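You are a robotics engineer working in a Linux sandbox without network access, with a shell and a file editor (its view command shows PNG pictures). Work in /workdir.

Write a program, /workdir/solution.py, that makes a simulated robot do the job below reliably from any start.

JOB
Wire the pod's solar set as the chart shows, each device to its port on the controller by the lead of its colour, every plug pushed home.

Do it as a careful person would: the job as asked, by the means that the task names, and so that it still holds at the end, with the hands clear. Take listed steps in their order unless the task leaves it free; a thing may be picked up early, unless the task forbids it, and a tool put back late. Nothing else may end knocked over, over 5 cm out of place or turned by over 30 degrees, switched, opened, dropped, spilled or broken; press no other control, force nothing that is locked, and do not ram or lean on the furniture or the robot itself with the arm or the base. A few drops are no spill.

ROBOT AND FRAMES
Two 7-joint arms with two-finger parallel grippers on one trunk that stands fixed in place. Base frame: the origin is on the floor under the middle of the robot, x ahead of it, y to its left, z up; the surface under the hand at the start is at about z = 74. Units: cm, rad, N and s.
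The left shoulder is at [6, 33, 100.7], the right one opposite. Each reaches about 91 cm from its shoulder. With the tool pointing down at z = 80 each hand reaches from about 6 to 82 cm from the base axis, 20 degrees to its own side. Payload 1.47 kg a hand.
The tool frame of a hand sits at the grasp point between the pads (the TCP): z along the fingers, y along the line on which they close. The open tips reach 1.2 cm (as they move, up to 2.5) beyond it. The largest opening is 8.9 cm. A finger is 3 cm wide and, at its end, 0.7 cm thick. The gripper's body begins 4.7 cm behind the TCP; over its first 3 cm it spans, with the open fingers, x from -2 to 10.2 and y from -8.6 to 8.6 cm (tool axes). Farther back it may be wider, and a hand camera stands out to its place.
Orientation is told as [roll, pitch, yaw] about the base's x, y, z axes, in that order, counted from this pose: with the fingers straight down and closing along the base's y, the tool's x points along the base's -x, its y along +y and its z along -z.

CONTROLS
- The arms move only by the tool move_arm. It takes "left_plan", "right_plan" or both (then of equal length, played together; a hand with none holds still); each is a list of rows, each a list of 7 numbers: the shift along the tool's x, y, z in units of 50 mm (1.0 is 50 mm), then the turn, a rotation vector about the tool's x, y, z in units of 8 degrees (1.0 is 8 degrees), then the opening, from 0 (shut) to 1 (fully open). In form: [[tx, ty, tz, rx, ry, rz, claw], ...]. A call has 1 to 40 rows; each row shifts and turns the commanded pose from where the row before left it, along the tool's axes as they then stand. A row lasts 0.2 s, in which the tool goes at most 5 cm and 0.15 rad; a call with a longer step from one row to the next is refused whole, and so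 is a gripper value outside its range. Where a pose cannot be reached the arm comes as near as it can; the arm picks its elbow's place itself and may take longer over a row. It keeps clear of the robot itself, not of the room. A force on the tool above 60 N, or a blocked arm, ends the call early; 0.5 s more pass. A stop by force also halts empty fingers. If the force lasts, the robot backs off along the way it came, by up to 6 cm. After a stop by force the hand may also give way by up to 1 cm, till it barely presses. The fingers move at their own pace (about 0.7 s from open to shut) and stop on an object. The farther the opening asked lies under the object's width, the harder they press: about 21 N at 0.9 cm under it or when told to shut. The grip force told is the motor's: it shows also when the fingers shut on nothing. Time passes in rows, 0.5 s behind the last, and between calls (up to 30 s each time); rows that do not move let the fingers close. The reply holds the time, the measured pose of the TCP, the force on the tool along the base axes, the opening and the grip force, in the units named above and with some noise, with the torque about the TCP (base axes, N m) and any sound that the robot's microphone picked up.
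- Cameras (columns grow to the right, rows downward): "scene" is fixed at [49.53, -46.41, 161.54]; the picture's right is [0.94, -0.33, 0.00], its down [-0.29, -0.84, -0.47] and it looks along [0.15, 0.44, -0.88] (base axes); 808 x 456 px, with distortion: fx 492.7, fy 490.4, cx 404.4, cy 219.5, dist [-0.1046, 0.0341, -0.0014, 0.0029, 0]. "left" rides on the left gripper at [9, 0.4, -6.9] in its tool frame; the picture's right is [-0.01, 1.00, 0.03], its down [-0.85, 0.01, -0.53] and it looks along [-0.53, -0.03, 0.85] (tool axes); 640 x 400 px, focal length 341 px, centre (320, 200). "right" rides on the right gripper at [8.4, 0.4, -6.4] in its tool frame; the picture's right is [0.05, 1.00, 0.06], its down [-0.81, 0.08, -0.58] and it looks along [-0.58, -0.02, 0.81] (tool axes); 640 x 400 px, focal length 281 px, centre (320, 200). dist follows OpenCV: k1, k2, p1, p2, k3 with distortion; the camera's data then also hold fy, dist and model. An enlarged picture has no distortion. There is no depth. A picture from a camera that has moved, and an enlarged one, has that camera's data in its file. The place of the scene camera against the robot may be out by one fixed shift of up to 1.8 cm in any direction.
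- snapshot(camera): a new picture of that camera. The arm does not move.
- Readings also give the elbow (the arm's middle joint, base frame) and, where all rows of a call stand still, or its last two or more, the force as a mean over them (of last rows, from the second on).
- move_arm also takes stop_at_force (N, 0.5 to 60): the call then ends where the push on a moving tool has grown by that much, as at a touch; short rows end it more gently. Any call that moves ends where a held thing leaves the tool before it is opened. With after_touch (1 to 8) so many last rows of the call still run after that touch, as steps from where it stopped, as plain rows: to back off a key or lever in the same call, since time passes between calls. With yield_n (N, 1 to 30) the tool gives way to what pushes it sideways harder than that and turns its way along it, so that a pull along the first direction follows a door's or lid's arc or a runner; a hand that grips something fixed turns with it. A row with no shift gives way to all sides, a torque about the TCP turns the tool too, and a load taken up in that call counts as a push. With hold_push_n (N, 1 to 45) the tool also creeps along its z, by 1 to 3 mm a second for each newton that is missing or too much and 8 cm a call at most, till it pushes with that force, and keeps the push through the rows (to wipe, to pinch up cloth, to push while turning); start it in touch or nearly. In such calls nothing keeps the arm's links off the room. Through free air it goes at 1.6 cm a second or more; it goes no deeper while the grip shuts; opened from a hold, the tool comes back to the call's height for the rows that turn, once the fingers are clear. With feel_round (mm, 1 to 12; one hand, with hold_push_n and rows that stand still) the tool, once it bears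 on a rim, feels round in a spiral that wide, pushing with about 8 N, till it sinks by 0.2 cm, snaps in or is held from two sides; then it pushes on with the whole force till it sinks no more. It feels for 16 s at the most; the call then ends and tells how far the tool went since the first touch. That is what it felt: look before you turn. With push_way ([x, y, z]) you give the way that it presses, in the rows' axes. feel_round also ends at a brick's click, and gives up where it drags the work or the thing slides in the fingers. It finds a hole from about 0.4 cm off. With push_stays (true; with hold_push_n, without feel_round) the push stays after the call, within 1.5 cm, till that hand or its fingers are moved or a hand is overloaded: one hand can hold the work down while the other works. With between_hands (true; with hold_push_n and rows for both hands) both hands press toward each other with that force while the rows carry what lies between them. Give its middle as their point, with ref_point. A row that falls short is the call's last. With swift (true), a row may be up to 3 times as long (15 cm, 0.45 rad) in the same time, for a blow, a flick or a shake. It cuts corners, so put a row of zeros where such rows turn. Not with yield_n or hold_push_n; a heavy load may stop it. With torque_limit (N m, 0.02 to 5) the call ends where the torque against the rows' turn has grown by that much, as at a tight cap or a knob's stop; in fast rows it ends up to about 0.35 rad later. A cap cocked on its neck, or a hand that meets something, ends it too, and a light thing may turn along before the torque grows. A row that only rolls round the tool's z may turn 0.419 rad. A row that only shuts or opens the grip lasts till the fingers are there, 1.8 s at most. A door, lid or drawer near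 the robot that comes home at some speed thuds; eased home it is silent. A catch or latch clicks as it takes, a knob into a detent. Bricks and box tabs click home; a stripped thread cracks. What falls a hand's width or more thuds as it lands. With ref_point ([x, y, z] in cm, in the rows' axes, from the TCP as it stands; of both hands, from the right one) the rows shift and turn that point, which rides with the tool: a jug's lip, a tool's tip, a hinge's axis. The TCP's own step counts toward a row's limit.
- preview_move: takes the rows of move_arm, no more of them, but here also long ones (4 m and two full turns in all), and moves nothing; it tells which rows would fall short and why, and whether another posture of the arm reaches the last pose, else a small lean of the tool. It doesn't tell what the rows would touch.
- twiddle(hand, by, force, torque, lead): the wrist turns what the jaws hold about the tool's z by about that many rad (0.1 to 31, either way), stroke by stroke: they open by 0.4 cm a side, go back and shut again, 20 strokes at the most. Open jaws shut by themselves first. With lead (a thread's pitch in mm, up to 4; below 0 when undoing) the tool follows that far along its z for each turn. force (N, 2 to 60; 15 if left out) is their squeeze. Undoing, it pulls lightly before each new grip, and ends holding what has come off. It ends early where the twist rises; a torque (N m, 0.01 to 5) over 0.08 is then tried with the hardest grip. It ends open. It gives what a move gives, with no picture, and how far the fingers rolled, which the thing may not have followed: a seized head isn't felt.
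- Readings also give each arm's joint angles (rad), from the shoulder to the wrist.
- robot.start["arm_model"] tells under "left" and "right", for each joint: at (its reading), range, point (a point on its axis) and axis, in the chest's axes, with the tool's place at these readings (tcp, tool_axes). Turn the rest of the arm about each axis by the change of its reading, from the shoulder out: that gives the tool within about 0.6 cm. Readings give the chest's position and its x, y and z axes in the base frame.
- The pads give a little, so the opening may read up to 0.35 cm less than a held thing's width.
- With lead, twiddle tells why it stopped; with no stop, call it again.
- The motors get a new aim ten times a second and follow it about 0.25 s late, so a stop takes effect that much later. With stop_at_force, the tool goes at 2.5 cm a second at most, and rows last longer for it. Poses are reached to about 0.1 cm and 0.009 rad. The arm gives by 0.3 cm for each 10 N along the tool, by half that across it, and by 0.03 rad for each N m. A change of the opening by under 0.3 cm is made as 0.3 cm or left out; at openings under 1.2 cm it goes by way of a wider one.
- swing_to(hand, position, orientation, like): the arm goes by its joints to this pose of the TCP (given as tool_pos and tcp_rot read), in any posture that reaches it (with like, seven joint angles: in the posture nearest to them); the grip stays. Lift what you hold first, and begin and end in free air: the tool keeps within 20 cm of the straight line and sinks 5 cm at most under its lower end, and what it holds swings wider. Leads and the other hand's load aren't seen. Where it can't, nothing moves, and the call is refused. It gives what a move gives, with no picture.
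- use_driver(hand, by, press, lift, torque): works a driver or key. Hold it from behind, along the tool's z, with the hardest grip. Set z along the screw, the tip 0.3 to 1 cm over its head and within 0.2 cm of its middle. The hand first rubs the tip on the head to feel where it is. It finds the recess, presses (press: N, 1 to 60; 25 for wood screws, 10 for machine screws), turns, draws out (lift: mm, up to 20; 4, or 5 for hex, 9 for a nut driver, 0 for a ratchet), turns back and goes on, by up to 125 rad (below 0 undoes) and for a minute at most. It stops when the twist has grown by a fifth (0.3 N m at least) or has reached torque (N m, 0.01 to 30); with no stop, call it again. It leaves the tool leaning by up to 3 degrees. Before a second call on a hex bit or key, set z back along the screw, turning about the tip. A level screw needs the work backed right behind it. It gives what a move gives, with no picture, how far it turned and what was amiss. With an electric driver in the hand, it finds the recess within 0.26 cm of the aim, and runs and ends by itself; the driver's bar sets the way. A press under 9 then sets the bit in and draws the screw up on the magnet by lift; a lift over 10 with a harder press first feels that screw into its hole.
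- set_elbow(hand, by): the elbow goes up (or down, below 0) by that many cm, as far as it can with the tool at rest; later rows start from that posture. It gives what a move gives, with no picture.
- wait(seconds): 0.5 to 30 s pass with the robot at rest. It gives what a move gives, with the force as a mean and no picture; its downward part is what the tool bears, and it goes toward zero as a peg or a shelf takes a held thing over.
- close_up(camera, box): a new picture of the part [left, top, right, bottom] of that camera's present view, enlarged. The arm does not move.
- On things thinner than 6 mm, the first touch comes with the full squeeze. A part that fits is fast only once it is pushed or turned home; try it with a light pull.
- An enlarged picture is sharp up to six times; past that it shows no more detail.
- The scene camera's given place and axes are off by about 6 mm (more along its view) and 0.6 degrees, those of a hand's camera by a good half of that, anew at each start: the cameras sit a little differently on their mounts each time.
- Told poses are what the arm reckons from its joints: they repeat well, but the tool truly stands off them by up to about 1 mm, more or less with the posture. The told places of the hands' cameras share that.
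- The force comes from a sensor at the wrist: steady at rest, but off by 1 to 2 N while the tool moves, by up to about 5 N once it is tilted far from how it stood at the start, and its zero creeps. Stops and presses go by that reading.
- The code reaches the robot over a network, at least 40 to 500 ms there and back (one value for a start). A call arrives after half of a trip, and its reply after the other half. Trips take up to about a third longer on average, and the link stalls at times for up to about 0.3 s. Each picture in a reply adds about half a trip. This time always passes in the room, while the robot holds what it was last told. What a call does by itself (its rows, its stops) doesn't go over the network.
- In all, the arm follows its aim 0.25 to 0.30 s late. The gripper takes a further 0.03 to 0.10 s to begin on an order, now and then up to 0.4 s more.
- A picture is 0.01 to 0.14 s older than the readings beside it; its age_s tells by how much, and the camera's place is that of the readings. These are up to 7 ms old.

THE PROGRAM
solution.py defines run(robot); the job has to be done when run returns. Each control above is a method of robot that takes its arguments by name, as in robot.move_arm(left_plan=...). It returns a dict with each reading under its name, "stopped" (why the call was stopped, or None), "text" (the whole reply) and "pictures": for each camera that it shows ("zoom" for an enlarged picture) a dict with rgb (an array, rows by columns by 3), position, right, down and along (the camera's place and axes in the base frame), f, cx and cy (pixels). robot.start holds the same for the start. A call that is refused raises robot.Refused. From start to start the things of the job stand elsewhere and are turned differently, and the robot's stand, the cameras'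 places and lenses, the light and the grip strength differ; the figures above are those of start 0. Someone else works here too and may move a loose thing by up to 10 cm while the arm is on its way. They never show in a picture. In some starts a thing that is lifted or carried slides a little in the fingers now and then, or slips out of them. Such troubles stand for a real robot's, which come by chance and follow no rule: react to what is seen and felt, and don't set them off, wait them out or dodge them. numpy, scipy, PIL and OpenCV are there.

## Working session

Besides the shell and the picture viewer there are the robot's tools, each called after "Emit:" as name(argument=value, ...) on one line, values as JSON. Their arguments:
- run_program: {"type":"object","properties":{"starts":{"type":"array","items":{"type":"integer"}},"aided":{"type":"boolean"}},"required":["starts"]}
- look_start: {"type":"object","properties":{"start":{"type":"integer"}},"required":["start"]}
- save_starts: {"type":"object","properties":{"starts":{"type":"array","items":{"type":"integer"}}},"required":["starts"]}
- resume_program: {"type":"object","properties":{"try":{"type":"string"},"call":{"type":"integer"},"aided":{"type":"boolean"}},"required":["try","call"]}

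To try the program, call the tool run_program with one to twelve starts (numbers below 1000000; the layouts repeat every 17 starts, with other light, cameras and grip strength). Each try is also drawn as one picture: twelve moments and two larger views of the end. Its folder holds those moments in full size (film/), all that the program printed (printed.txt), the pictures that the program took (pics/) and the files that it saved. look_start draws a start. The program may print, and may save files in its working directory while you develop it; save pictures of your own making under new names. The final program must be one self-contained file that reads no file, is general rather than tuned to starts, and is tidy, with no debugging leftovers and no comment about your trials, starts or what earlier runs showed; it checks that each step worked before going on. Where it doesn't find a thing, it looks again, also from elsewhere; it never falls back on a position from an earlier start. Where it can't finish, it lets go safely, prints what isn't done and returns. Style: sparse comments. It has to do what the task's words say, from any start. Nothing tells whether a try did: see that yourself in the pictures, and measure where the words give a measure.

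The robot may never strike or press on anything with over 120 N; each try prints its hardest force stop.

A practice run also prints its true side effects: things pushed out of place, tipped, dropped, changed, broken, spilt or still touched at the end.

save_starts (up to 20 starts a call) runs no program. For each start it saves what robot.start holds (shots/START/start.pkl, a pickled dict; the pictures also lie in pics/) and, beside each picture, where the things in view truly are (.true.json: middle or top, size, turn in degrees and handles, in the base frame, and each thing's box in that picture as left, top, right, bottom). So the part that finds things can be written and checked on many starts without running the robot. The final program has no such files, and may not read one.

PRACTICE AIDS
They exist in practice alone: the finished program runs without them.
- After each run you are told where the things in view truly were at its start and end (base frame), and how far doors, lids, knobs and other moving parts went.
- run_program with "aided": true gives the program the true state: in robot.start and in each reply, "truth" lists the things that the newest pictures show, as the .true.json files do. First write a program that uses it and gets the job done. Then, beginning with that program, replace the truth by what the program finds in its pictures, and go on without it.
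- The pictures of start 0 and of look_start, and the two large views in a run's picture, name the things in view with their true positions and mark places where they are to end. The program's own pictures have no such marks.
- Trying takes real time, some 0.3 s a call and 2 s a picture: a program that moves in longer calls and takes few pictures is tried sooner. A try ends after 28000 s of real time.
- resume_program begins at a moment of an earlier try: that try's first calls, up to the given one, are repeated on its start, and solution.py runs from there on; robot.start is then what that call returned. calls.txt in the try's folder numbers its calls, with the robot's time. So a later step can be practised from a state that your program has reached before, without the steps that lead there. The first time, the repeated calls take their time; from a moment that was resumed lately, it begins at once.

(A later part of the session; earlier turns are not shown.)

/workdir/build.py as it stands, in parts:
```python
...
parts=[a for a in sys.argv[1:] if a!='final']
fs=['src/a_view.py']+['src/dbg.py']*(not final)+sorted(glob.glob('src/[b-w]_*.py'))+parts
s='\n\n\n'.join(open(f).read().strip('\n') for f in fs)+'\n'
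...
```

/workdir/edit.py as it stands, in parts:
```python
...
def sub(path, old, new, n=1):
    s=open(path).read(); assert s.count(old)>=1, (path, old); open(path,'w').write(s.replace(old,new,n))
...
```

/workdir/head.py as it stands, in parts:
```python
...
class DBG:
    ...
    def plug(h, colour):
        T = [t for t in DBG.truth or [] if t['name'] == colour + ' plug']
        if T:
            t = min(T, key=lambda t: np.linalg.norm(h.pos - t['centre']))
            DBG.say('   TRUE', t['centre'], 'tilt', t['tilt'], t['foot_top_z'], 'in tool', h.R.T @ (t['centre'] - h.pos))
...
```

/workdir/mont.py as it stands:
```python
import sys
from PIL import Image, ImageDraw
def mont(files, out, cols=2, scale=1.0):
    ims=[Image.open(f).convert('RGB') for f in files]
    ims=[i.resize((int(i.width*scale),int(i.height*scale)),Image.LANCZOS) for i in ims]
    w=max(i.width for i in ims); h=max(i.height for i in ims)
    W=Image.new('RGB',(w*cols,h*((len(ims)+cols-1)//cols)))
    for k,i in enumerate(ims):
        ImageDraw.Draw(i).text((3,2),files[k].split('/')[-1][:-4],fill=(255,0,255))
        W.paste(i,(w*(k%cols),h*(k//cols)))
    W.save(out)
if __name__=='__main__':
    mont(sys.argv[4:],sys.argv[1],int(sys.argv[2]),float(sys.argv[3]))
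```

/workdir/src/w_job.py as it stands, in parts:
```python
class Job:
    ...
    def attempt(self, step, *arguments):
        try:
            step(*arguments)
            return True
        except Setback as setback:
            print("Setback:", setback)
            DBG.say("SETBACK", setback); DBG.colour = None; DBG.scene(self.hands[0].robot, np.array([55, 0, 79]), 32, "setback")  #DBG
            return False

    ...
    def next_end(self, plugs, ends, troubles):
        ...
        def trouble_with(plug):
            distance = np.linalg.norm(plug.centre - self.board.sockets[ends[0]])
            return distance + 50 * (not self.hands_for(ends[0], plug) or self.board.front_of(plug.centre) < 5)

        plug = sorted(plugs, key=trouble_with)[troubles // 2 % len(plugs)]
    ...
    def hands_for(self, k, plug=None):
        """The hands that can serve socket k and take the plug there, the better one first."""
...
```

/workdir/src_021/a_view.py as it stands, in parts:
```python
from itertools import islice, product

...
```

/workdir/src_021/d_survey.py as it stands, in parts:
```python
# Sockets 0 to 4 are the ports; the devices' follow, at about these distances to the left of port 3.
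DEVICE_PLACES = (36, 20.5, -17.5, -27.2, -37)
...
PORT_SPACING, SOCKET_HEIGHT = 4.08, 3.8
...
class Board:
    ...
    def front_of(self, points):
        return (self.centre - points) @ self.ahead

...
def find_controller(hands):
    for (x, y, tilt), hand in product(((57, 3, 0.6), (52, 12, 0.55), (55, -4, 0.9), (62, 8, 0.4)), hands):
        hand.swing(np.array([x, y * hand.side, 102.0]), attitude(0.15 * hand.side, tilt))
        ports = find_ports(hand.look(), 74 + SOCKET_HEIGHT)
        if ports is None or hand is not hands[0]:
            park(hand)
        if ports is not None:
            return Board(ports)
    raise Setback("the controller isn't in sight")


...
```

Emit:
run_program(starts=[153,154,155,156,158,159,163,164,165,166,169,170])

```text
start 153: the program ran to its end; ended at 1058 s after 578 calls; force stops 0; side effects: none; picture: runs/021_start153/film.png
truly, at the start (base frame, cm): yellow lead middle [49.6, -6.1, 74.4]; yellow plug middle [54.7, 17.1, 74.7], turned 165.0 degrees; yellow plug middle [46.0, -29.6, 74.7], turned -11.0 degrees; red lead middle [62.9, 15.2, 74.3]; red plug middle [66.8, 37.5, 74.7], turned -18.0 degrees; red plug middle [64.3, -7.6, 74.7], turned 175.0 degrees; purple lead middle [49.7, 2.3, 74.4]; purple plug middle [54.7, 25.5, 74.7], turned -18.0 degrees; purple plug middle [48.4, -21.4, 74.7], turned -175.0 degrees; blue lead middle [59.0, -10.2, 74.3]; blue plug middle [64.8, 13.0, 74.7], turned -168.0 degrees; blue plug middle [53.3, -33.4, 74.7], turned 31.0 degrees; green lead middle [58.4, 12.2, 74.3]; green plug middle [61.7, 35.9, 74.7], turned 10.0 degrees; green plug middle [55.6, -11.6, 74.7], turned -2.0 degrees; water bottle middle [41.6, -46.5, 84.0], turned -101.0 degrees
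truly, at the end (base frame, cm): yellow lead middle [74.8, 19.5, 84.5]; yellow plug middle [71.8, 36.3, 79.2], turned 35.0 degrees; yellow plug middle [69.2, 4.4, 79.2], turned 160.0 degrees; red lead middle [73.7, 10.7, 82.0]; red plug middle [70.6, 20.8, 79.2], turned 14.0 degrees; red plug middle [69.4, 8.5, 79.2], turned -154.0 degrees; purple lead middle [69.7, -17.8, 81.9]; purple plug middle [68.2, -7.8, 79.2], turned -73.0 degrees; purple plug middle [67.7, -17.1, 79.2], turned -43.0 degrees; blue lead middle [74.1, -14.0, 83.9]; blue plug middle [68.8, 0.3, 79.2], turned -16.0 degrees; blue plug middle [66.8, -26.8, 79.2], turned 162.0 degrees; green lead middle [68.5, -19.9, 81.9]; green plug middle [68.5, -3.7, 79.2], turned 22.0 degrees; green plug middle [66.2, -36.5, 79.2], turned 153.0 degrees; water bottle middle [41.6, -46.5, 84.0], turned -101.0 degrees
All five leads are wired.

start 154: the program ran to its end; ended at 765 s after 498 calls; force stops 0; side effects: none; picture: runs/021_start154/film.png
truly, at the start (base frame, cm): yellow lead middle [49.6, -8.2, 73.4]; yellow plug middle [48.6, 15.1, 73.7], turned 171.0 degrees; yellow plug middle [46.4, -31.3, 73.7], turned -17.0 degrees; red lead middle [59.6, 18.3, 73.3]; red plug middle [54.1, 41.4, 73.7], turned 17.0 degrees; red plug middle [62.5, -5.4, 73.7], turned -177.0 degrees; purple lead middle [45.1, 1.0, 73.3]; purple plug middle [44.0, 24.8, 73.7], turned 9.0 degrees; purple plug middle [43.9, -22.8, 73.7], turned 173.0 degrees; blue lead middle [58.4, -6.3, 73.4]; blue plug middle [57.2, 15.2, 73.7], turned -43.0 degrees; blue plug middle [60.0, -27.7, 73.7], turned -47.0 degrees; green lead middle [51.3, 13.2, 73.3]; green plug middle [49.0, 35.8, 73.7], turned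 -30.0 degrees; green plug middle [55.4, -9.9, 73.7], turned -178.0 degrees
truly, at the end (base frame, cm): yellow lead middle [70.8, 23.4, 83.0]; yellow plug middle [66.2, 39.3, 78.2], turned 24.0 degrees; yellow plug middle [66.8, 7.4, 78.2], turned -126.0 degrees; red lead middle [69.0, 14.8, 81.6]; red plug middle [66.5, 23.8, 78.2], turned 19.0 degrees; red plug middle [66.7, 11.6, 78.2], turned -153.0 degrees; purple lead middle [73.6, -9.4, 81.9]; purple plug middle [67.0, -5.0, 78.2], turned -98.0 degrees; purple plug middle [67.3, -14.2, 78.2], turned 173.0 degrees; blue lead middle [74.0, -9.8, 82.1]; blue plug middle [66.8, 3.3, 78.2], turned -6.0 degrees; blue plug middle [67.5, -23.9, 78.2], turned 166.0 degrees; green lead middle [68.7, -16.7, 80.7]; green plug middle [66.9, -0.8, 78.2], turned 14.0 degrees; green plug middle [67.7, -33.7, 78.2], turned 157.0 degrees; fudge box middle [34.7, -50.4, 80.5], turned 170.0 degrees
truly, parts that move: electrical kit case lid turns from 0 (shut) to 105 (open) degrees: -0 at the start, -0 to -0 on the way, -0 at the end
All five leads are wired.

start 155: the program ran to its end; ended at 811 s after 474 calls; force stops 0; side effects: none; picture: runs/021_start155/film.png
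truly, at the start (base frame, cm): yellow lead middle [41.5, -9.7, 74.7]; yellow plug middle [44.5, 12.4, 74.9], turned -41.0 degrees; yellow plug middle [47.4, -32.5, 74.9], turned -160.0 degrees; red lead middle [62.8, 10.9, 74.5]; red plug middle [65.8, 34.7, 74.9], turned -3.0 degrees; red plug middle [60.2, -12.9, 74.9], turned 160.0 degrees; purple lead middle [45.3, -2.3, 74.5]; purple plug middle [48.3, 21.4, 74.9], turned 139.0 degrees; purple plug middle [42.3, -26.1, 74.9], turned 1.0 degrees; blue lead middle [52.1, -9.9, 74.5]; blue plug middle [55.9, 13.3, 74.9], turned 175.0 degrees; blue plug middle [54.6, -33.1, 74.9], turned -167.0 degrees; green lead middle [59.0, 3.5, 74.5]; green plug middle [58.6, 27.5, 74.9], turned 162.0 degrees; green plug middle [59.4, -20.4, 74.9], turned 9.0 degrees; chutney jar middle [41.9, 38.8, 79.0], turned -125.0 degrees
truly, at the end (base frame, cm): yellow lead middle [73.1, 15.0, 84.6]; yellow plug middle [70.5, 31.6, 79.4], turned 27.0 degrees; yellow plug middle [67.1, -0.1, 79.4], turned -180.0 degrees; red lead middle [72.6, 9.9, 80.8]; red plug middle [67.5, 4.0, 79.4], turned 141.0 degrees; red plug middle [68.9, 16.2, 79.4], turned -171.0 degrees; purple lead middle [73.1, -17.5, 80.8]; purple plug middle [65.8, -12.4, 79.4], turned -47.0 degrees; purple plug middle [65.0, -21.6, 79.4], turned 164.0 degrees; blue lead middle [71.3, -18.6, 82.7]; blue plug middle [66.6, -4.2, 79.4], turned -20.0 degrees; blue plug middle [63.8, -31.2, 79.4], turned 151.0 degrees; green lead middle [69.5, -25.3, 83.9]; green plug middle [66.2, -8.3, 79.4], turned 3.0 degrees; green plug middle [63.0, -41.0, 79.4], turned 141.0 degrees; chutney jar middle [41.9, 38.8, 79.0], turned -125.0 degrees
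All five leads are wired.

start 156: the program ran to its end; ended at 854 s after 508 calls; force stops 0; side effects: none; picture: runs/021_start156/film.png
truly, at the start (base frame, cm): yellow lead middle [41.4, -10.8, 73.6]; yellow plug middle [54.7, 8.4, 73.9], turned -53.0 degrees; yellow plug middle [40.4, -31.4, 73.8], turned -128.0 degrees; red lead middle [63.0, 5.6, 73.5]; red plug middle [63.3, 29.6, 73.8], turned 9.0 degrees; red plug middle [63.5, -18.3, 74.1], turned 41.0 degrees; purple lead middle [49.4, -1.1, 73.6]; purple plug middle [51.7, 19.8, 73.8], turned -42.0 degrees; purple plug middle [46.5, -22.6, 73.8], turned 148.0 degrees; blue lead middle [62.7, -22.7, 73.5]; blue plug middle [55.8, -1.2, 73.8], turned 47.0 degrees; blue plug middle [63.1, -46.6, 73.8], turned 179.0 degrees; green lead middle [52.5, -7.3, 73.7]; green plug middle [54.6, 15.7, 73.8], turned 155.0 degrees; green plug middle [57.4, -30.5, 73.8], turned 16.0 degrees; baked bean tin middle [37.8, -51.0, 78.6], turned 50.0 degrees
truly, at the end (base frame, cm): yellow lead middle [71.3, 13.0, 82.0]; yellow plug middle [67.8, 29.0, 78.4], turned 27.0 degrees; yellow plug middle [67.6, -2.8, 78.4], turned 174.0 degrees; red lead middle [69.2, 13.2, 80.8]; red plug middle [67.5, 1.4, 78.4], turned -98.0 degrees; red plug middle [67.7, 13.5, 78.4], turned 179.0 degrees; purple lead middle [70.3, -17.9, 83.5]; purple plug middle [67.4, -15.4, 78.4], turned -87.0 degrees; purple plug middle [67.5, -24.5, 78.4], turned 167.0 degrees; blue lead middle [71.6, -23.2, 80.3]; blue plug middle [67.4, -34.2, 78.4], turned -16.0 degrees; blue plug middle [67.5, -7.0, 78.4], turned 0.0 degrees; green lead middle [69.5, -27.1, 80.4]; green plug middle [67.5, -11.2, 78.4],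 turned -33.0 degrees; green plug middle [67.4, -44.0, 78.4], turned -154.0 degrees; baked bean tin middle [37.8, -51.0, 78.6], turned 50.0 degrees
All five leads are wired.

start 158: the program ran to its end; ended at 805 s after 506 calls; force stops 0; side effects: none; picture: runs/021_start158/film.png
truly, at the start (base frame, cm): yellow lead middle [48.5, 2.3, 74.1]; yellow plug middle [40.3, 23.8, 74.4], turned -159.0 degrees; yellow plug middle [46.2, -19.3, 74.4], turned -37.0 degrees; red lead middle [57.7, 18.5, 74.0]; red plug middle [51.7, 40.8, 74.4], turned 14.0 degrees; red plug middle [60.4, -5.1, 74.4], turned -172.0 degrees; purple lead middle [46.3, 23.7, 74.1]; purple plug middle [49.9, 46.9, 74.4], turned 6.0 degrees; purple plug middle [41.4, 0.6, 74.4], turned -179.0 degrees; blue lead middle [54.6, -5.6, 74.2]; blue plug middle [56.0, 18.0, 74.4], turned -8.0 degrees; blue plug middle [48.1, -27.3, 74.4], turned 140.0 degrees; green lead middle [56.8, 3.6, 74.0]; green plug middle [52.1, 24.7, 74.4], turned 12.0 degrees; green plug middle [59.0, -19.4, 74.4], turned -157.0 degrees; tea caddy middle [37.1, -47.4, 80.7], turned -164.0 degrees
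truly, at the end (base frame, cm): yellow lead middle [70.0, 26.9, 83.9]; yellow plug middle [65.7, 43.4, 78.9], turned 6.0 degrees; yellow plug middle [65.0, 11.6, 78.9], turned -166.0 degrees; red lead middle [68.8, 20.5, 81.6]; red plug middle [65.4, 27.9, 78.9], turned 32.0 degrees; red plug middle [65.1, 15.7, 78.9], turned -142.0 degrees; purple lead middle [72.1, -7.1, 82.3]; purple plug middle [64.8, -0.9, 78.9], turned -99.0 degrees; purple plug middle [64.8, -10.1, 78.9], turned -179.0 degrees; blue lead middle [70.6, -8.0, 83.6]; blue plug middle [65.0, 7.4, 78.9], turned -53.0 degrees; blue plug middle [64.6, -19.8, 78.9], turned 154.0 degrees; green lead middle [68.7, -12.7, 83.6]; green plug middle [64.9, 3.2, 78.9], turned 16.0 degrees; green plug middle [64.5, -29.6, 78.9], turned 141.0 degrees; tea caddy middle [37.1, -47.4, 80.7], turned -164.0 degrees
All five leads are wired.

start 159: the program ran to its end; ended at 921 s after 605 calls; force stops 0; side effects: none; picture: runs/021_start159/film.png
truly, at the start (base frame, cm): yellow lead middle [47.6, -8.1, 74.4]; yellow plug middle [45.6, 15.9, 74.8], turned 22.0 degrees; yellow plug middle [49.6, -32.0, 74.8], turned 15.0 degrees; red lead middle [51.0, -4.0, 74.5]; red plug middle [63.0, 16.6, 74.8], turned 137.0 degrees; red plug middle [41.1, -25.8, 74.8], turned -25.0 degrees; purple lead middle [61.1, 8.5, 74.4]; purple plug middle [60.4, 32.3, 74.8], turned 11.0 degrees; purple plug middle [61.8, -15.5, 74.8], turned -176.0 degrees; blue lead middle [59.0, -14.8, 74.5]; blue plug middle [59.1, 9.3, 74.8], turned 179.0 degrees; blue plug middle [60.5, -38.8, 74.8], turned 3.0 degrees; green lead middle [50.3, -0.1, 74.6]; green plug middle [49.1, 23.7, 74.8], turned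 -167.0 degrees; green plug middle [53.1, -23.8, 74.8], turned 10.0 degrees; dishwasher tablet box middle [39.5, 46.9, 82.9], turned -147.0 degrees
truly, at the end (base frame, cm): yellow lead middle [72.1, 10.4, 84.8]; yellow plug middle [68.8, 26.6, 79.6], turned 17.0 degrees; yellow plug middle [66.7, -4.9, 79.6], turned -138.0 degrees; red lead middle [69.8, 4.7, 81.8]; red plug middle [67.7, 11.2, 79.6], turned 1.0 degrees; red plug middle [66.9, -0.5, 79.6], turned -118.0 degrees; purple lead middle [65.4, -19.0, 83.1]; purple plug middle [65.9, -18.1, 79.6], turned 5.0 degrees; purple plug middle [65.4, -26.7, 79.6], turned -8.0 degrees; blue lead middle [70.7, -23.0, 82.4]; blue plug middle [64.8, -36.4, 79.6], turned -42.0 degrees; blue plug middle [66.5, -9.3, 79.6], turned 95.0 degrees; green lead middle [66.6, -29.4, 83.0]; green plug middle [66.2, -13.7, 79.6], turned 23.0 degrees; green plug middle [64.1, -46.2, 79.6], turned 129.0 degrees; firewood log middle [43.1, -53.6, 86.1], turned 124.0 degrees
Setback: the fingers closed on nothing
Setback: the fingers closed on nothing
All five leads are wired.

start 163: the program ran to its end; ended at 890 s after 566 calls; force stops 0; side effects: none; picture: runs/021_start163/film.png
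truly, at the start (base frame, cm): yellow lead middle [44.8, -8.4, 73.5]; yellow plug middle [42.0, 14.5, 73.9], turned 172.0 degrees; yellow plug middle [48.7, -31.2, 73.9], turned -11.0 degrees; red lead middle [60.2, 16.0, 73.6]; red plug middle [61.3, 39.9, 73.9], turned 180.0 degrees; red plug middle [62.7, -7.5, 74.3], turned 14.0 degrees; purple lead middle [53.9, 8.8, 73.5]; purple plug middle [56.6, 31.9, 73.9], turned -178.0 degrees; purple plug middle [59.4, -12.7, 73.9], turned 41.0 degrees; blue lead middle [60.8, -6.6, 73.6]; blue plug middle [62.7, 17.3, 73.9], turned -10.0 degrees; blue plug middle [59.5, -30.6, 73.9], turned 174.0 degrees; green lead middle [62.2, 7.4, 73.5]; green plug middle [62.8, 31.3, 73.9], turned 163.0 degrees; green plug middle [63.2, -16.6, 73.9], turned 6.0 degrees; firewood log middle [44.0, -50.8, 85.2], turned 48.0 degrees
truly, at the end (base frame, cm): yellow lead middle [72.9, 22.3, 83.6]; yellow plug middle [67.3, 37.8, 78.6], turned 21.0 degrees; yellow plug middle [67.4, 6.1, 78.6], turned -162.0 degrees; red lead middle [70.0, 13.3, 82.1]; red plug middle [67.4, 22.3, 78.6], turned 5.0 degrees; red plug middle [67.4, 10.4, 78.6], turned -139.0 degrees; purple lead middle [74.8, -9.3, 79.6]; purple plug middle [67.5, -6.8, 78.5], turned -22.0 degrees; purple plug middle [67.6, -15.7, 78.5], turned 170.0 degrees; blue lead middle [73.7, -12.3, 81.1]; blue plug middle [67.5, 1.8, 78.6], turned -26.0 degrees; blue plug middle [67.6, -25.4, 78.6], turned 152.0 degrees; green lead middle [72.7, -19.0, 83.1]; green plug middle [67.5, -2.5, 78.5], turned -8.0 degrees; green plug middle [67.7, -35.2, 78.6], turned 165.0 degrees; firewood log middle [44.0, -50.8, 85.2], turned 48.0 degrees
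truly, parts that move: electrical kit case lid turns from 0 (shut) to 105 (open) degrees: -0 at the start, -0 to -0 on the way, -0 at the end
All five leads are wired.

start 164: the program ran to its end; ended at 1032 s after 545 calls; force stops 0; side effects: none; picture: runs/021_start164/film.png
truly, at the start (base frame, cm): yellow lead middle [53.4, -13.4, 74.2]; yellow plug middle [47.5, 8.9, 74.3], turned 3.0 degrees; yellow plug middle [60.5, -35.5, 74.3], turned -174.0 degrees; red lead middle [61.0, 5.1, 74.0]; red plug middle [57.1, 28.7, 74.3], turned 25.0 degrees; red plug middle [64.9, -18.5, 74.3], turned 23.0 degrees; purple lead middle [53.0, -3.9, 74.0]; purple plug middle [49.0, 18.3, 74.3], turned -141.0 degrees; purple plug middle [48.8, -27.2, 74.3], turned -11.0 degrees; blue lead middle [63.6, -19.7, 74.0]; blue plug middle [60.3, 3.6, 74.3], turned 5.0 degrees; blue plug middle [62.0, -42.1, 74.3], turned -14.0 degrees; green lead middle [55.0, -10.8, 74.1]; green plug middle [57.8, 12.8, 74.3], turned 175.0 degrees; green plug middle [55.7, -33.7, 74.3], turned 15.0 degrees; firewood log middle [49.0, 47.7, 85.7], turned 170.0 degrees
truly, at the end (base frame, cm): yellow lead middle [74.0, 15.1, 80.3]; yellow plug middle [69.4, 30.5, 78.8], turned 45.0 degrees; yellow plug middle [71.1, -1.4, 78.8], turned 172.0 degrees; red lead middle [71.9, 7.4, 79.3]; red plug middle [70.3, 15.0, 78.8], turned 10.0 degrees; red plug middle [70.8, 2.7, 78.8], turned -112.0 degrees; purple lead middle [79.5, -17.4, 79.9]; purple plug middle [71.7, -13.7, 78.8], turned -17.0 degrees; purple plug middle [72.6, -22.9, 78.8], turned 168.0 degrees; blue lead middle [78.3, -18.5, 82.9]; blue plug middle [71.3, -5.4, 78.8], turned -9.0 degrees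; blue plug middle [73.0, -32.6, 78.8], turned 159.0 degrees; green lead middle [72.3, -26.4, 83.2]; green plug middle [71.6, -9.6, 78.8], turned -101.0 degrees; green plug middle [73.7, -42.4, 78.8], turned 156.0 degrees; firewood log middle [49.0, 47.7, 85.7], turned 170.0 degrees
All five leads are wired.

start 165: the program ran to its end; ended at 833 s after 512 calls; force stops 0; side effects: none; picture: runs/021_start165/film.png
truly, at the start (base frame, cm): yellow lead middle [53.2, -18.8, 73.4]; yellow plug middle [54.5, 4.9, 73.7], turned 177.0 degrees; yellow plug middle [56.0, -41.7, 73.7], turned -155.0 degrees; red lead middle [59.5, 2.4, 73.4]; red plug middle [63.8, 25.7, 73.7], turned 5.0 degrees; red plug middle [62.5, -20.4, 73.7], turned -158.0 degrees; purple lead middle [46.4, 4.5, 73.4]; purple plug middle [43.3, 28.1, 73.7], turned -162.0 degrees; purple plug middle [49.7, -19.1, 73.7], turned 7.0 degrees; blue lead middle [56.6, -9.2, 73.4]; blue plug middle [55.2, 14.6, 73.7], turned -173.0 degrees; blue plug middle [58.2, -33.0, 73.7], turned 156.0 degrees; green lead middle [52.3, 1.2, 73.4]; green plug middle [59.4, 24.1, 73.7], turned 53.0 degrees; green plug middle [45.3, -21.6, 73.7], turned -12.0 degrees; tea caddy middle [40.9, 49.3, 80.1], turned 13.0 degrees
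truly, at the end (base frame, cm): yellow lead middle [74.0, 14.4, 83.2]; yellow plug middle [70.9, 30.9, 78.1], turned 30.0 degrees; yellow plug middle [68.6, -1.0, 78.2], turned 168.0 degrees; red lead middle [70.6, 8.2, 78.7]; red plug middle [69.9, 15.4, 78.2], turned 8.0 degrees; red plug middle [68.9, 3.1, 78.1], turned -125.0 degrees; purple lead middle [73.7, -17.8, 82.0]; purple plug middle [67.8, -13.1, 78.2], turned -85.0 degrees; purple plug middle [67.5, -22.5, 78.2], turned 167.0 degrees; blue lead middle [74.3, -19.0, 81.2]; blue plug middle [68.4, -5.0, 78.2], turned -24.0 degrees; blue plug middle [66.7, -32.2, 78.1], turned 157.0 degrees; green lead middle [68.4, -25.5, 80.6]; green plug middle [68.1, -9.1, 78.1], turned 12.0 degrees; green plug middle [66.1, -42.0, 78.1], turned 147.0 degrees; tea caddy middle [40.9, 49.3, 80.1], turned 13.0 degrees
All five leads are wired.

start 166: the program ran to its end; ended at 846 s after 533 calls; force stops 0; side effects: none; picture: runs/021_start166/film.png
truly, at the start (base frame, cm): yellow lead middle [60.1, -14.7, 74.7]; yellow plug middle [68.5, 7.3, 75.0], turned -21.0 degrees; yellow plug middle [59.9, -36.5, 75.0], turned -147.0 degrees; red lead middle [66.4, -6.5, 74.6]; red plug middle [67.2, 17.4, 75.0], turned 7.0 degrees; red plug middle [65.7, -30.5, 75.0], turned 10.0 degrees; purple lead middle [59.9, 1.4, 74.7]; purple plug middle [63.0, 24.5, 75.0], turned 173.0 degrees; purple plug middle [47.8, -16.9, 75.0], turned -62.0 degrees; blue lead middle [66.7, -28.0, 74.6]; blue plug middle [68.1, -4.1, 75.0], turned 159.0 degrees; blue plug middle [65.2, -51.9, 75.0], turned 43.0 degrees; green lead middle [56.6, -5.6, 74.6]; green plug middle [55.4, 18.1, 75.0], turned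 100.0 degrees; green plug middle [52.8, -28.8, 75.0], turned -18.0 degrees; tea caddy middle [62.1, 49.7, 81.3], turned -173.0 degrees
truly, at the end (base frame, cm): yellow lead middle [77.0, 10.8, 83.9]; yellow plug middle [74.0, 26.6, 79.4], turned 42.0 degrees; yellow plug middle [72.3, -5.3, 79.4], turned -157.0 degrees; red lead middle [74.2, 3.6, 80.0]; red plug middle [73.3, 11.1, 79.4], turned 2.0 degrees; red plug middle [72.5, -1.2, 79.4], turned -120.0 degrees; purple lead middle [73.0, -18.3, 83.3]; purple plug middle [71.7, -17.5, 79.4], turned -52.0 degrees; purple plug middle [71.5, -26.8, 79.4], turned 163.0 degrees; blue lead middle [77.8, -23.3, 82.8]; blue plug middle [72.2, -9.4, 79.4], turned -45.0 degrees; blue plug middle [70.9, -36.5, 79.4], turned 161.0 degrees; green lead middle [72.9, -30.2, 80.7]; green plug middle [72.0, -13.5, 79.4], turned -57.0 degrees; green plug middle [70.6, -46.3, 79.4], turned 149.0 degrees; firewood log middle [47.1, -61.4, 86.3], turned 126.0 degrees
All five leads are wired.

start 169: the program ran to its end; ended at 917 s after 532 calls; force stops 0; side effects: none; picture: runs/021_start169/film.png
truly, at the start (base frame, cm): yellow lead middle [45.0, 3.7, 75.1]; yellow plug middle [42.0, 27.0, 75.5], turned 10.0 degrees; yellow plug middle [47.3, -20.1, 75.5], turned 174.0 degrees; red lead middle [57.9, 16.0, 75.2]; red plug middle [56.5, 40.0, 75.5], turned 9.0 degrees; red plug middle [57.0, -7.6, 75.5], turned 147.0 degrees; purple lead middle [48.1, 22.4, 75.2]; purple plug middle [47.2, 43.4, 75.5], turned 32.0 degrees; purple plug middle [47.7, 0.0, 75.5], turned 22.0 degrees; blue lead middle [55.1, -10.1, 75.2]; blue plug middle [55.5, 13.6, 75.5], turned 173.0 degrees; blue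 plug middle [53.0, -32.1, 75.5], turned -54.0 degrees; green lead middle [49.9, 9.8, 75.2]; green plug middle [45.0, 33.3, 75.5], turned 18.0 degrees; green plug middle [51.4, -14.2, 75.5], turned 179.0 degrees
truly, at the end (base frame, cm): yellow lead middle [67.8, 23.5, 84.6]; yellow plug middle [63.4, 37.9, 80.3], turned 44.0 degrees; yellow plug middle [64.1, 6.3, 80.3], turned -134.0 degrees; red lead middle [66.4, 13.6, 83.5]; red plug middle [63.7, 22.4, 80.3], turned 16.0 degrees; red plug middle [63.9, 10.7, 80.3], turned -167.0 degrees; purple lead middle [71.2, -11.9, 82.9]; purple plug middle [64.3, -6.9, 80.3], turned -144.0 degrees; purple plug middle [64.5, -15.6, 80.3], turned 180.0 degrees; blue lead middle [70.6, -11.2, 84.9]; blue plug middle [64.1, 1.9, 80.3], turned 28.0 degrees; blue plug middle [64.7, -25.3, 80.3], turned 172.0 degrees; green lead middle [69.6, -18.8, 84.8]; green plug middle [64.1, -2.5, 80.3], turned 17.0 degrees; green plug middle [64.9, -35.1, 80.3], turned 146.0 degrees
truly, parts that move: electrical kit case lid turns from 0 (shut) to 105 (open) degrees: -0 at the start, -0 to -0 on the way, -0 at the end
All five leads are wired.

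start 170: the program ran to its end; ended at 1013 s after 531 calls; force stops 0; side effects: none; picture: runs/021_start170/film.png
truly, at the start (base frame, cm): yellow lead middle [49.6, -6.1, 74.4]; yellow plug middle [54.4, 17.1, 74.7], turned 167.0 degrees; yellow plug middle [46.0, -29.6, 74.7], turned -11.0 degrees; red lead middle [62.9, 15.2, 74.3]; red plug middle [66.8, 37.5, 74.7], turned -18.0 degrees; red plug middle [64.3, -7.7, 74.7], turned 175.0 degrees; purple lead middle [49.7, 2.1, 74.4]; purple plug middle [54.7, 25.4, 74.7], turned -19.0 degrees; purple plug middle [48.7, -21.5, 74.7], turned -174.0 degrees; blue lead middle [59.0, -10.2, 74.3]; blue plug middle [64.8, 13.0, 74.7], turned -175.0 degrees; blue plug middle [53.3, -33.4, 74.7], turned 60.0 degrees; green lead middle [58.4, 12.2, 74.3]; green plug middle [61.7, 35.9, 74.7], turned 9.0 degrees; green plug middle [55.6, -11.6, 74.7], turned -2.0 degrees; baked bean tin middle [44.9, 49.1, 79.4], turned -145.0 degrees
truly, at the end (base frame, cm): yellow lead middle [74.3, 20.1, 83.3]; yellow plug middle [71.8, 36.3, 79.2], turned 1.0 degrees; yellow plug middle [69.2, 4.4, 79.2], turned -155.0 degrees; red lead middle [71.8, 10.7, 82.4]; red plug middle [70.6, 20.8, 79.2], turned 10.0 degrees; red plug middle [69.5, 8.5, 79.2], turned -151.0 degrees; purple lead middle [74.6, -14.4, 81.3]; purple plug middle [68.2, -7.8, 79.1], turned 41.0 degrees; purple plug middle [67.7, -17.1, 79.2], turned -18.0 degrees; blue lead middle [74.1, -14.3, 84.2]; blue plug middle [68.9, 0.4, 79.2], turned -25.0 degrees; blue plug middle [66.8, -26.7, 79.2], turned 156.0 degrees; green lead middle [68.7, -19.7, 81.7]; green plug middle [68.6, -3.7, 79.2], turned 13.0 degrees; green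 plug middle [66.2, -36.5, 79.2], turned 151.0 degrees; water bottle middle [41.6, -46.5, 84.0], turned -101.0 degrees
All five leads are wired.
```

```bash
cd /workdir && ./st 021 | cut -c1-90; python3 t_land.py 021 | tail -12 | cut -c1-170; K="DONE|SETBACK|PLAN|CLOSE|TUG|PINCH" ./sm 021_start159 | grep -B5 -A4 SETBACK | cut -c1-100; K="DONE|SETBACK|PLAN|CLOSE|TUG" ./sm 021_start153 380 600 | cut -c1-100
```

```text
start153 snap 10 pop 0 other[] tug 6 sweep 0 contacts 10 rock 0 doubt 0 left 0 | 1.00/-0.0
start154 snap 10 pop 0 other[] tug 1 sweep 0 contacts 10 rock 0 doubt 0 left 0 | 1.00/0.04
start155 snap 10 pop 0 other[] tug 0 sweep 0 contacts 10 rock 0 doubt 0 left 0 | 1.00/0.11
start156 snap 10 pop 0 other[] tug 3 sweep 0 contacts 10 rock 0 doubt 0 left 0 | 1.00/0.06
start158 snap 10 pop 0 other[] tug 2 sweep 0 contacts 10 rock 0 doubt 0 left 0 | 1.00/0.01
start159 snap 10 pop 0 other[] tug 8 sweep 0 contacts 10 rock 0 doubt 0 left 0 | 1.00/-0.0
start163 snap 10 pop 0 other[] tug 5 sweep 0 contacts 10 rock 0 doubt 0 left 0 | 1.00/-0.0
start164 snap 10 pop 0 other[] tug 3 sweep 2 contacts 10 rock 0 doubt 0 left 0 | 1.00/-0.0
start165 snap 10 pop 0 other[] tug 2 sweep 0 contacts 10 rock 0 doubt 0 left 0 | 1.00/0.05
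start166 snap 10 pop 0 other[] tug 2 sweep 0 contacts 10 rock 0 doubt 0 left 0 | 1.00/0.07
start169 snap 10 pop 0 other[] tug 3 sweep 0 contacts 10 rock 0 doubt 0 left 0 | 1.00/-0.0
start170 snap 10 pop 0 other[] tug 3 sweep 0 contacts 10 rock 0 doubt 0 left 0 | 1.00/0.03
021_start156 6 L [48.6 -7. ] [48.5 -6. ] [40.9 -6.9] [49.  -6.9] [13.4  1.6] [5.3 1.7] 13.2
021_start159 9 R [ 52.4 -23.3] [ 52.2 -23.2] [ 45.8 -10.7] [ 54.  -10.7] [2.9 0.6] [-5.3  0.6] 17.7
5 12 err [1.4 1.2] [1.5 2. ] from over [9.4 1.3] [1.5 2.1] front [13.2 13.4 14.2 18.9 19.8]
6 12 err [0.5 0.6] [1.7 1.8] from over [8.5 0.6] [1.7 1.8] front [13.2 15.4 18.  22.2 22.5]
7 11 err [ 0.6 -0.9] [1.2 2. ] from over [ 8.6 -0.8] [1.3 1.9] front [12.4 14.  17.5 20.6 22.9]
8 12 err [ 1.  -0.2] [1.3 1.8] from over [ 8.9 -0.2] [1.3 1.8] front [11.5 15.4 17.4 19.1 21.8]
9 12 err [-0.  -0.8] [2.1 1.7] from over [ 8.  -0.8] [2.  1.7] front [11.8 13.5 17.3 20.  21. ]
[448] DONE red 0
[459] CLOSE purple [61.9 -15.56 74.83] [0.13 -0.99 -0.07] 0.87 front 4.1
[459] PLAN right 7 crowded 0
[459] TUG [-0. 0.07 2.07] 2.0 roll 0.30 [-4.02 -1.68 -0.11]
[461] PINCH [0.06 -0.03 0.69] [-0.7 0.05 -0. ]
[463] SETBACK the fingers closed on nothing
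[475] CLOSE purple [62.06 -15.59 74.85] [-0.04 -1. -0.08] 0.80 front 3.9
[475] PLAN right 7 crowded 1
[475] TUG [-3. 0.04 2.03] 1.3 roll 0.30 [-4.17 -1.64 -0.13]
[477] PINCH [-0.07 0.06 0.19] [-0.75 0.05 -0. ]
[479] SETBACK the fingers closed on nothing
[491] CLOSE purple [60.36 32.47 74.73] [-0.15 0.99 0.01] 0.99 front 8.8
[491] PLAN left 4 outlying 2
[491] TUG [1. 0. 2.15] 2.0 roll 0.00 [-1.58 -8.93 -0.01]
[493] PINCH [-0.01 -0.01 -0.04] [-0. 0. -0.]
[408] DONE red 6
[418] CLOSE red [49.23 -5.86 74.62] [-0.81 -0.59 0. ] 0.97 front 19.0
[418] PLAN right 0 0
[451] DONE red 0
[462] CLOSE purple [64.86 13.99 74.68] [0.82 0.57 -0. ] 0.99 front 4.9
[462] PLAN left 7 unchosen crowded 0
[462] TUG [-1. 0.01 2.2 ] 1.8 roll -0.19 [-15.7 -14.6 0.04]
[479] CLOSE purple [52.1 -4.26 74.63] [0.97 0.24 -0. ] 0.97 front 16.3
[479] PLAN right 7 0
[511] DONE purple 7
[521] CLOSE purple [51.09 -1.17 74.65] [-0.73 0.68 -0. ] 0.98 front 17.5
[521] PLAN right 4 0
[553] DONE purple 4
```

```bash
cd /workdir && d=runs/021_start159; ./seg 021_start159 459 463 | cut -c1-120; ./seg 021_start159 475 479 | cut -c1-120; for r in 016_start108 019_start125 020_start142 016_start105; do K="SETBACK|CLOSE|TUG|PINCH" ./sm $r | grep -B3 -A4 SETBACK | cut -c1-90; done; python3 mont.py v/a.png 2 1.1 $d/p0459*png $d/p0462*png $d/p0475*png $d/p0478*png
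```

```text
[459] CLOSE purple [ 61.9  -15.56  74.83] [ 0.13 -0.99 -0.07] 0.87 front 4.1
[459] PLAN right 7  crowded  0
[459] TUG [-0.    0.07  2.07] 2.0 roll 0.30 [-4.02 -1.68 -0.11]
[460]  R [ 61.14 -15.51  78.3 ] [86.3  0. ] F [-2.8 -0.4  1.2] w 2.01 0.0
[461]  R [ 61.29 -15.55  77.47] [86.  -0.1] F [-0.5  0.2  2.5] w 1.45 0.1
[461]      > stopped in row 10 (right hand): the force on the tool changed by as much as was asked; the commanded pose n
[461] PINCH [ 0.06 -0.03  0.69] [-0.7   0.05 -0.  ]
[463]  R [ 61.33 -15.56  77.61] [86.  0.] F [-1.5 -0.2  5. ] w 0.0 21.9
[463] SETBACK the fingers closed on nothing
[475] CLOSE purple [ 62.06 -15.59  74.85] [-0.04 -1.   -0.08] 0.80 front 3.9
[475] PLAN right 7  crowded  1
[475] TUG [-3.    0.04  2.03] 1.3 roll 0.30 [-4.17 -1.64 -0.13]
[476]  R [ 61.36 -12.5   78.24] [87.7 -0.1] F [-2.8  0.   1.7] w 1.29 0.2
[477]  R [ 61.46 -12.51  76.97] [87.8 -0.1] F [-2.8  0.7  2.3] w 1.29 0.0
[477] PINCH [-0.07  0.06  0.19] [-0.75  0.05 -0.  ]
[479]  R [ 61.63 -12.33  77.15] [88.  0.] F [0.5 2.  3.4] w 0.0 22.0
[479] SETBACK the fingers closed on nothing
[393] CLOSE purple [62.04 -15.69 74.85] [0.09 -1. -0.02] 0.91 front 4.0
[393] TUG [0. 0.1 2.18] 2.0 roll 0.30 [-4.08 -1.62 -0.01]
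[395] PINCH [-0.04 -0.02 0.64] [-0.7 0.04 -0. ]
[397] SETBACK the fingers closed on nothing
[409] CLOSE purple [62.3 -15.63 74.95] [-0.03 -1. -0.05] 0.87 front 3.8
[409] TUG [-0. 0.37 2.17] 2.0 roll 0.30 [-4.34 -1.68 -0.1 ]
[411] PINCH [0. -0.03 0.65] [-0.7 0.04 -0. ]
[413] SETBACK the fingers closed on nothing
[425] CLOSE purple [60.48 32.48 74.79] [-0.14 0.99 -0. ] 1.00 front 8.6
[425] TUG [1. -0. 2.21] 2.0 roll 0.00 [-1.46 -9.27 0.05]
[427] PINCH [0.05 0.05 -0. ] [-0. 0. -0.]
[436] CLOSE purple [58.95 23.24 74.81] [-0.14 0.99 -0. ] 1.00 front 9.6
[450] CLOSE purple [62.05 -15.64 74.84] [0.11 -0.99 -0.03] 0.91 front 4.1
[450] TUG [0. 0.08 2.16] 2.0 roll 0.30 [-4.05 -1.59 -0.02]
[452] PINCH [-0.05 -0.02 0.67] [-0.7 0.04 -0. ]
[454] SETBACK the fingers closed on nothing
[466] CLOSE purple [62.15 -15.73 74.81] [-0.03 -1. -0.02] 0.90 front 4.0
[466] TUG [1. 0.17 2.22] 2.0 roll 0.30 [-4.16 -1.75 0. ]
[468] PINCH [-0.05 0.08 0.53] [-0.7 0.04 -0. ]
[477] CLOSE purple [57.99 -17.66 74.75] [-0.07 -1. -0.01] 0.93 front 8.0
[450] CLOSE purple [62.01 -15.69 74.97] [0.12 -0.99 -0.09] 0.86 front 4.1
[450] TUG [0. 0.13 2.02] 2.0 roll 0.30 [-4.06 -1.58 -0.17]
[452] PINCH [-0.06 0.07 0.64] [-0.7 0.04 -0. ]
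[454] SETBACK the fingers closed on nothing
[466] CLOSE purple [62.19 -15.74 74.95] [-0.01 -1. -0.09] 0.82 front 3.9
[466] TUG [-3. 0.04 2.02] 1.3 roll 0.30 [-4.25 -1.78 -0.15]
[468] PINCH [-0.05 0.08 0.19] [-0.74 0.05 -0. ]
[477] CLOSE purple [57.9 -17.62 74.92] [-0.02 -1. -0.08] 0.90 front 8.0
[85] CLOSE blue [49.67 -7.5 73.9 ] [-0.88 0.47 -0.09] 0.96 front 17.8
[85] TUG [0. 0. 2.09] 1.9 roll 0.00 [-2.97 0.14 -0.07]
[87] PINCH [0.01 0.01 0.66] [-0. 0. -0.]
[89] SETBACK the fingers closed on nothing
[100] CLOSE blue [49.61 -6.65 73.86] [-0.75 0.65 -0.06] 0.96 front 17.8
[100] TUG [1. -0. 2.14] 1.9 roll 0.00 [-2.42 -0.96 -0.02]
[102] PINCH [0.02 0.05 0.11] [-0. 0. -0.]
[111] CLOSE blue [47.05 -7.69 73.78] [-0.76 0.65 0. ] 0.99 front 20.4
```

View /workdir/v/a.png

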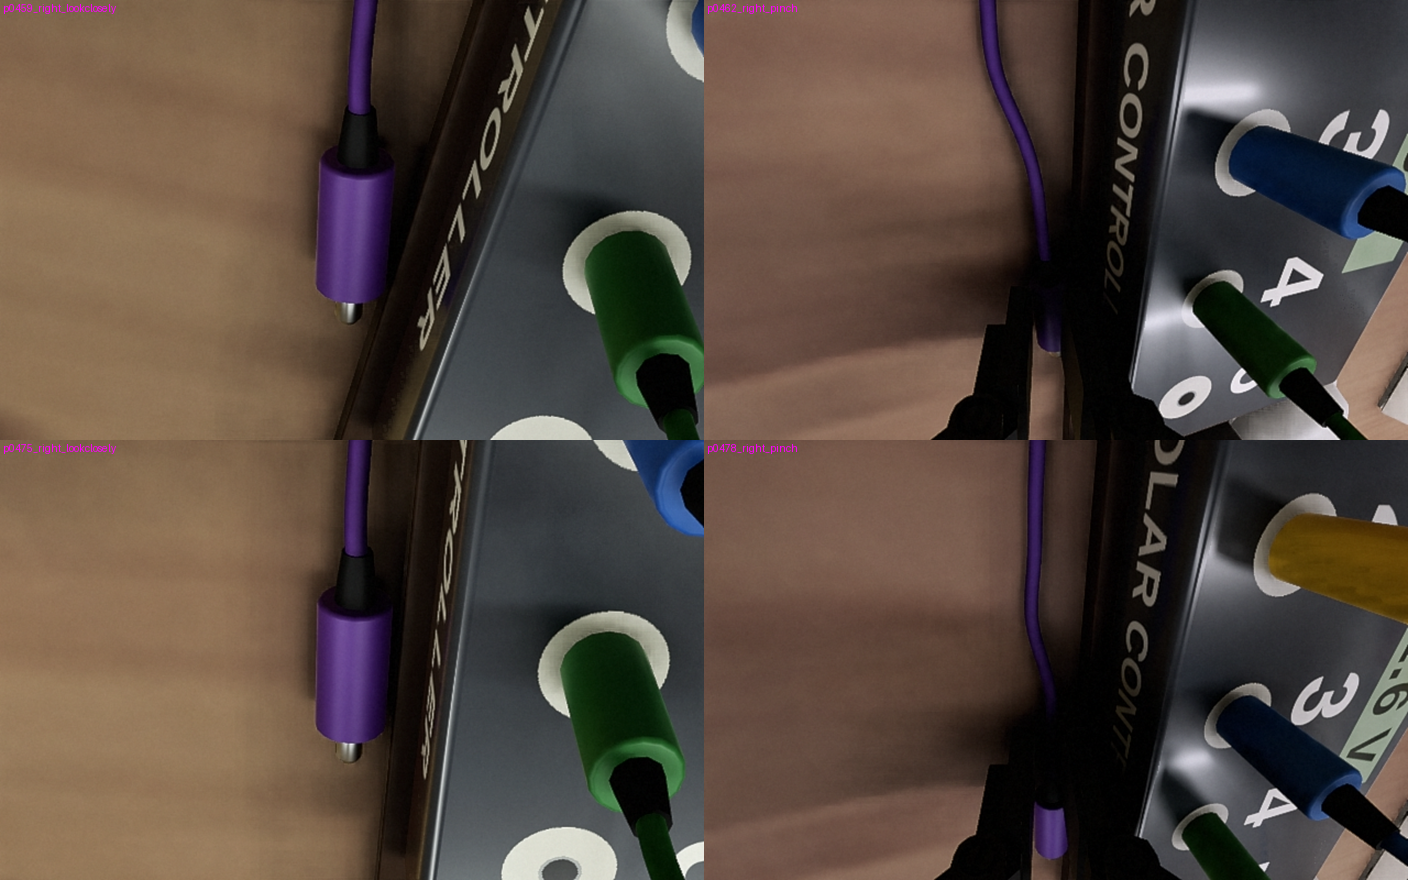

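```bash
cd /workdir && cat > /tmp/e8.py <<'E'
import sys; sys.path.insert(0,'/workdir')
from edit import *
W,D,A='src/w_job.py','src/d_survey.py','src/a_view.py'
sub(W,'''            return distance + 50 * (not self.hands_for(ends[0], plug) or self.board.front_of(plug.centre) < 5)
''','''            cramped = np.interp(self.board.front_of(plug.centre), [4.3, 5.5], [120, 0])
            return distance + cramped + 50 * (not self.hands_for(ends[0], plug))
''')
sub(W,'except Setback as setback:\n            print','except (Setback, ValueError, cv2.error) as setback:\n            print')
sub(D,'74 + SOCKET_HEIGHT','NOMINAL_TABLE + SOCKET_HEIGHT')
sub(D,'# Sockets 0 to 4','NOMINAL_TABLE = 74\n# Sockets 0 to 4')
sub(A,'from itertools import','"""Wires the solar set as its chart shows. Units are cm, rad and N, in the base frame unless said otherwise."""\nfrom itertools import')
E
python3 /tmp/e8.py && python3 build.py final && python3 lint.py; for f in src/[a-w]_*.py; do grep -v '#DBG' $f | awk -v f=$f 'length>120{print f": "$0}'; done
```

```text
1303 lines, longest 132
src/c_hand.py:             if np.abs(miss).max() < 1e-3 and 0.55 < q[3] < 3.0 and -2.75 < q[4] < 1.3 and q[5] > 0.3 and abs(q[6]) < 2.9:
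src/c_hand.py:         way = [(self.pos + (pos - self.pos) * t, self.chain(self.joints + (goal - self.joints) * t)[3]) for t in (1 / 3, 2 / 3)]
src/d_survey.py:         pixels = [(View(pic, fixes[hand]).project(points[which]) - at).ravel() / 0.3 for hand, pic, which, at in sightings]
src/d_survey.py:         return np.concatenate([*pixels, x[:12] / np.tile([0.35] * 3 + [0.007] * 3, 2), level, (points - sockets).ravel() / 5])
src/d_survey.py:     x = least_squares(misfit, np.r_[hands[0].fix, hands[1].fix, sockets.ravel()], loss="soft_l1", x_scale="jac", max_nfev=30).x
src/e_plug.py:     normal *= view.f / np.abs(to_eye @ view.axes[2])[..., None, None] / (np.linalg.norm(normal, axis=-1, keepdims=True) + 1e-9)
src/e_plug.py:             centre, steps, turns = plug.centre, np.linspace(-0.2, 0.2, 5), bearing(plug.way) + np.linspace(-0.24, 0.24, 7)
src/e_plug.py:         return lines[best + 8, spots], normals / np.sum(normals ** 2, 1, keepdims=True), np.clip(strength[best, spots] / 0.04, 0, 1)
src/e_plug.py:     return Plug.size * (max(RADIUS * np.sqrt(1 - dip ** 2) + HALF * abs(dip), 0.25 + (HALF + PIN - 0.25) * dip) - RADIUS)
src/e_plug.py:     rough = sighting.search(guess.centre + slides, [spin(across * a) @ guess.way for a in np.linspace(-0.3, 0.3, 13)], 0.15)
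src/e_plug.py:     places = [(HALF * Plug.size + a) * UP + b * sideways for a in np.linspace(-0.3, 1, 14) for b in np.linspace(-0.3, 0.3, 5)]
src/f_chart.py:     words = lettering(cv2.warpPerspective(rgb, cv2.findHomography(lines[1].reshape(-1, 2), straightened)[0], (106, 200)))
src/g_moves.py:         for direction, roll, back in product([way, along][:1 + int(cramped and way @ along > 0.9)], (0, 0.15, 0.3), (1, -1)):
src/g_moves.py:         hand.move((hand.aim[0] + 2 * hand.holding * UP, hand.aim[1]), (np.r_[away[:2], board.table + 13.5], hand.aim[1]))
src/w_job.py:         spans = {colour: np.ptp(self.board.left_of(self.board.sockets[list(ends)])) for colour, ends in self.wiring.items()}
src/w_job.py:             for colour in sorted(spans, key=lambda colour: spans[colour] if spans[colour] > 20 else 100 - spans[colour]):
src/w_job.py:             if len(sure) < wanted and hint.score > 0.3 and all(np.linalg.norm(p.centre - hint.centre) > 2.5 for p in sure):
src/w_job.py:             across = -hand.side * (np.array([(plug.centre if plug else socket)[1], socket[1]]) - self.board.centre[1] / 2)
src/w_job.py:         unlike_table = np.array([np.abs(np.log((image + 20.0) / (cv2.medianBlur(image, 21) + 20.0))) for image in images])
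src/w_job.py:         excesses = [8 - front, front - 24, np.abs(board.left_of(points + 10 * way)) - 42, 2.5 - moved, beyond_reach(hand, points)]
src/w_job.py:         """The pose with the pin at the mouth of socket k. A cable there is swept off, on its side (1) or across (-1)."""
```

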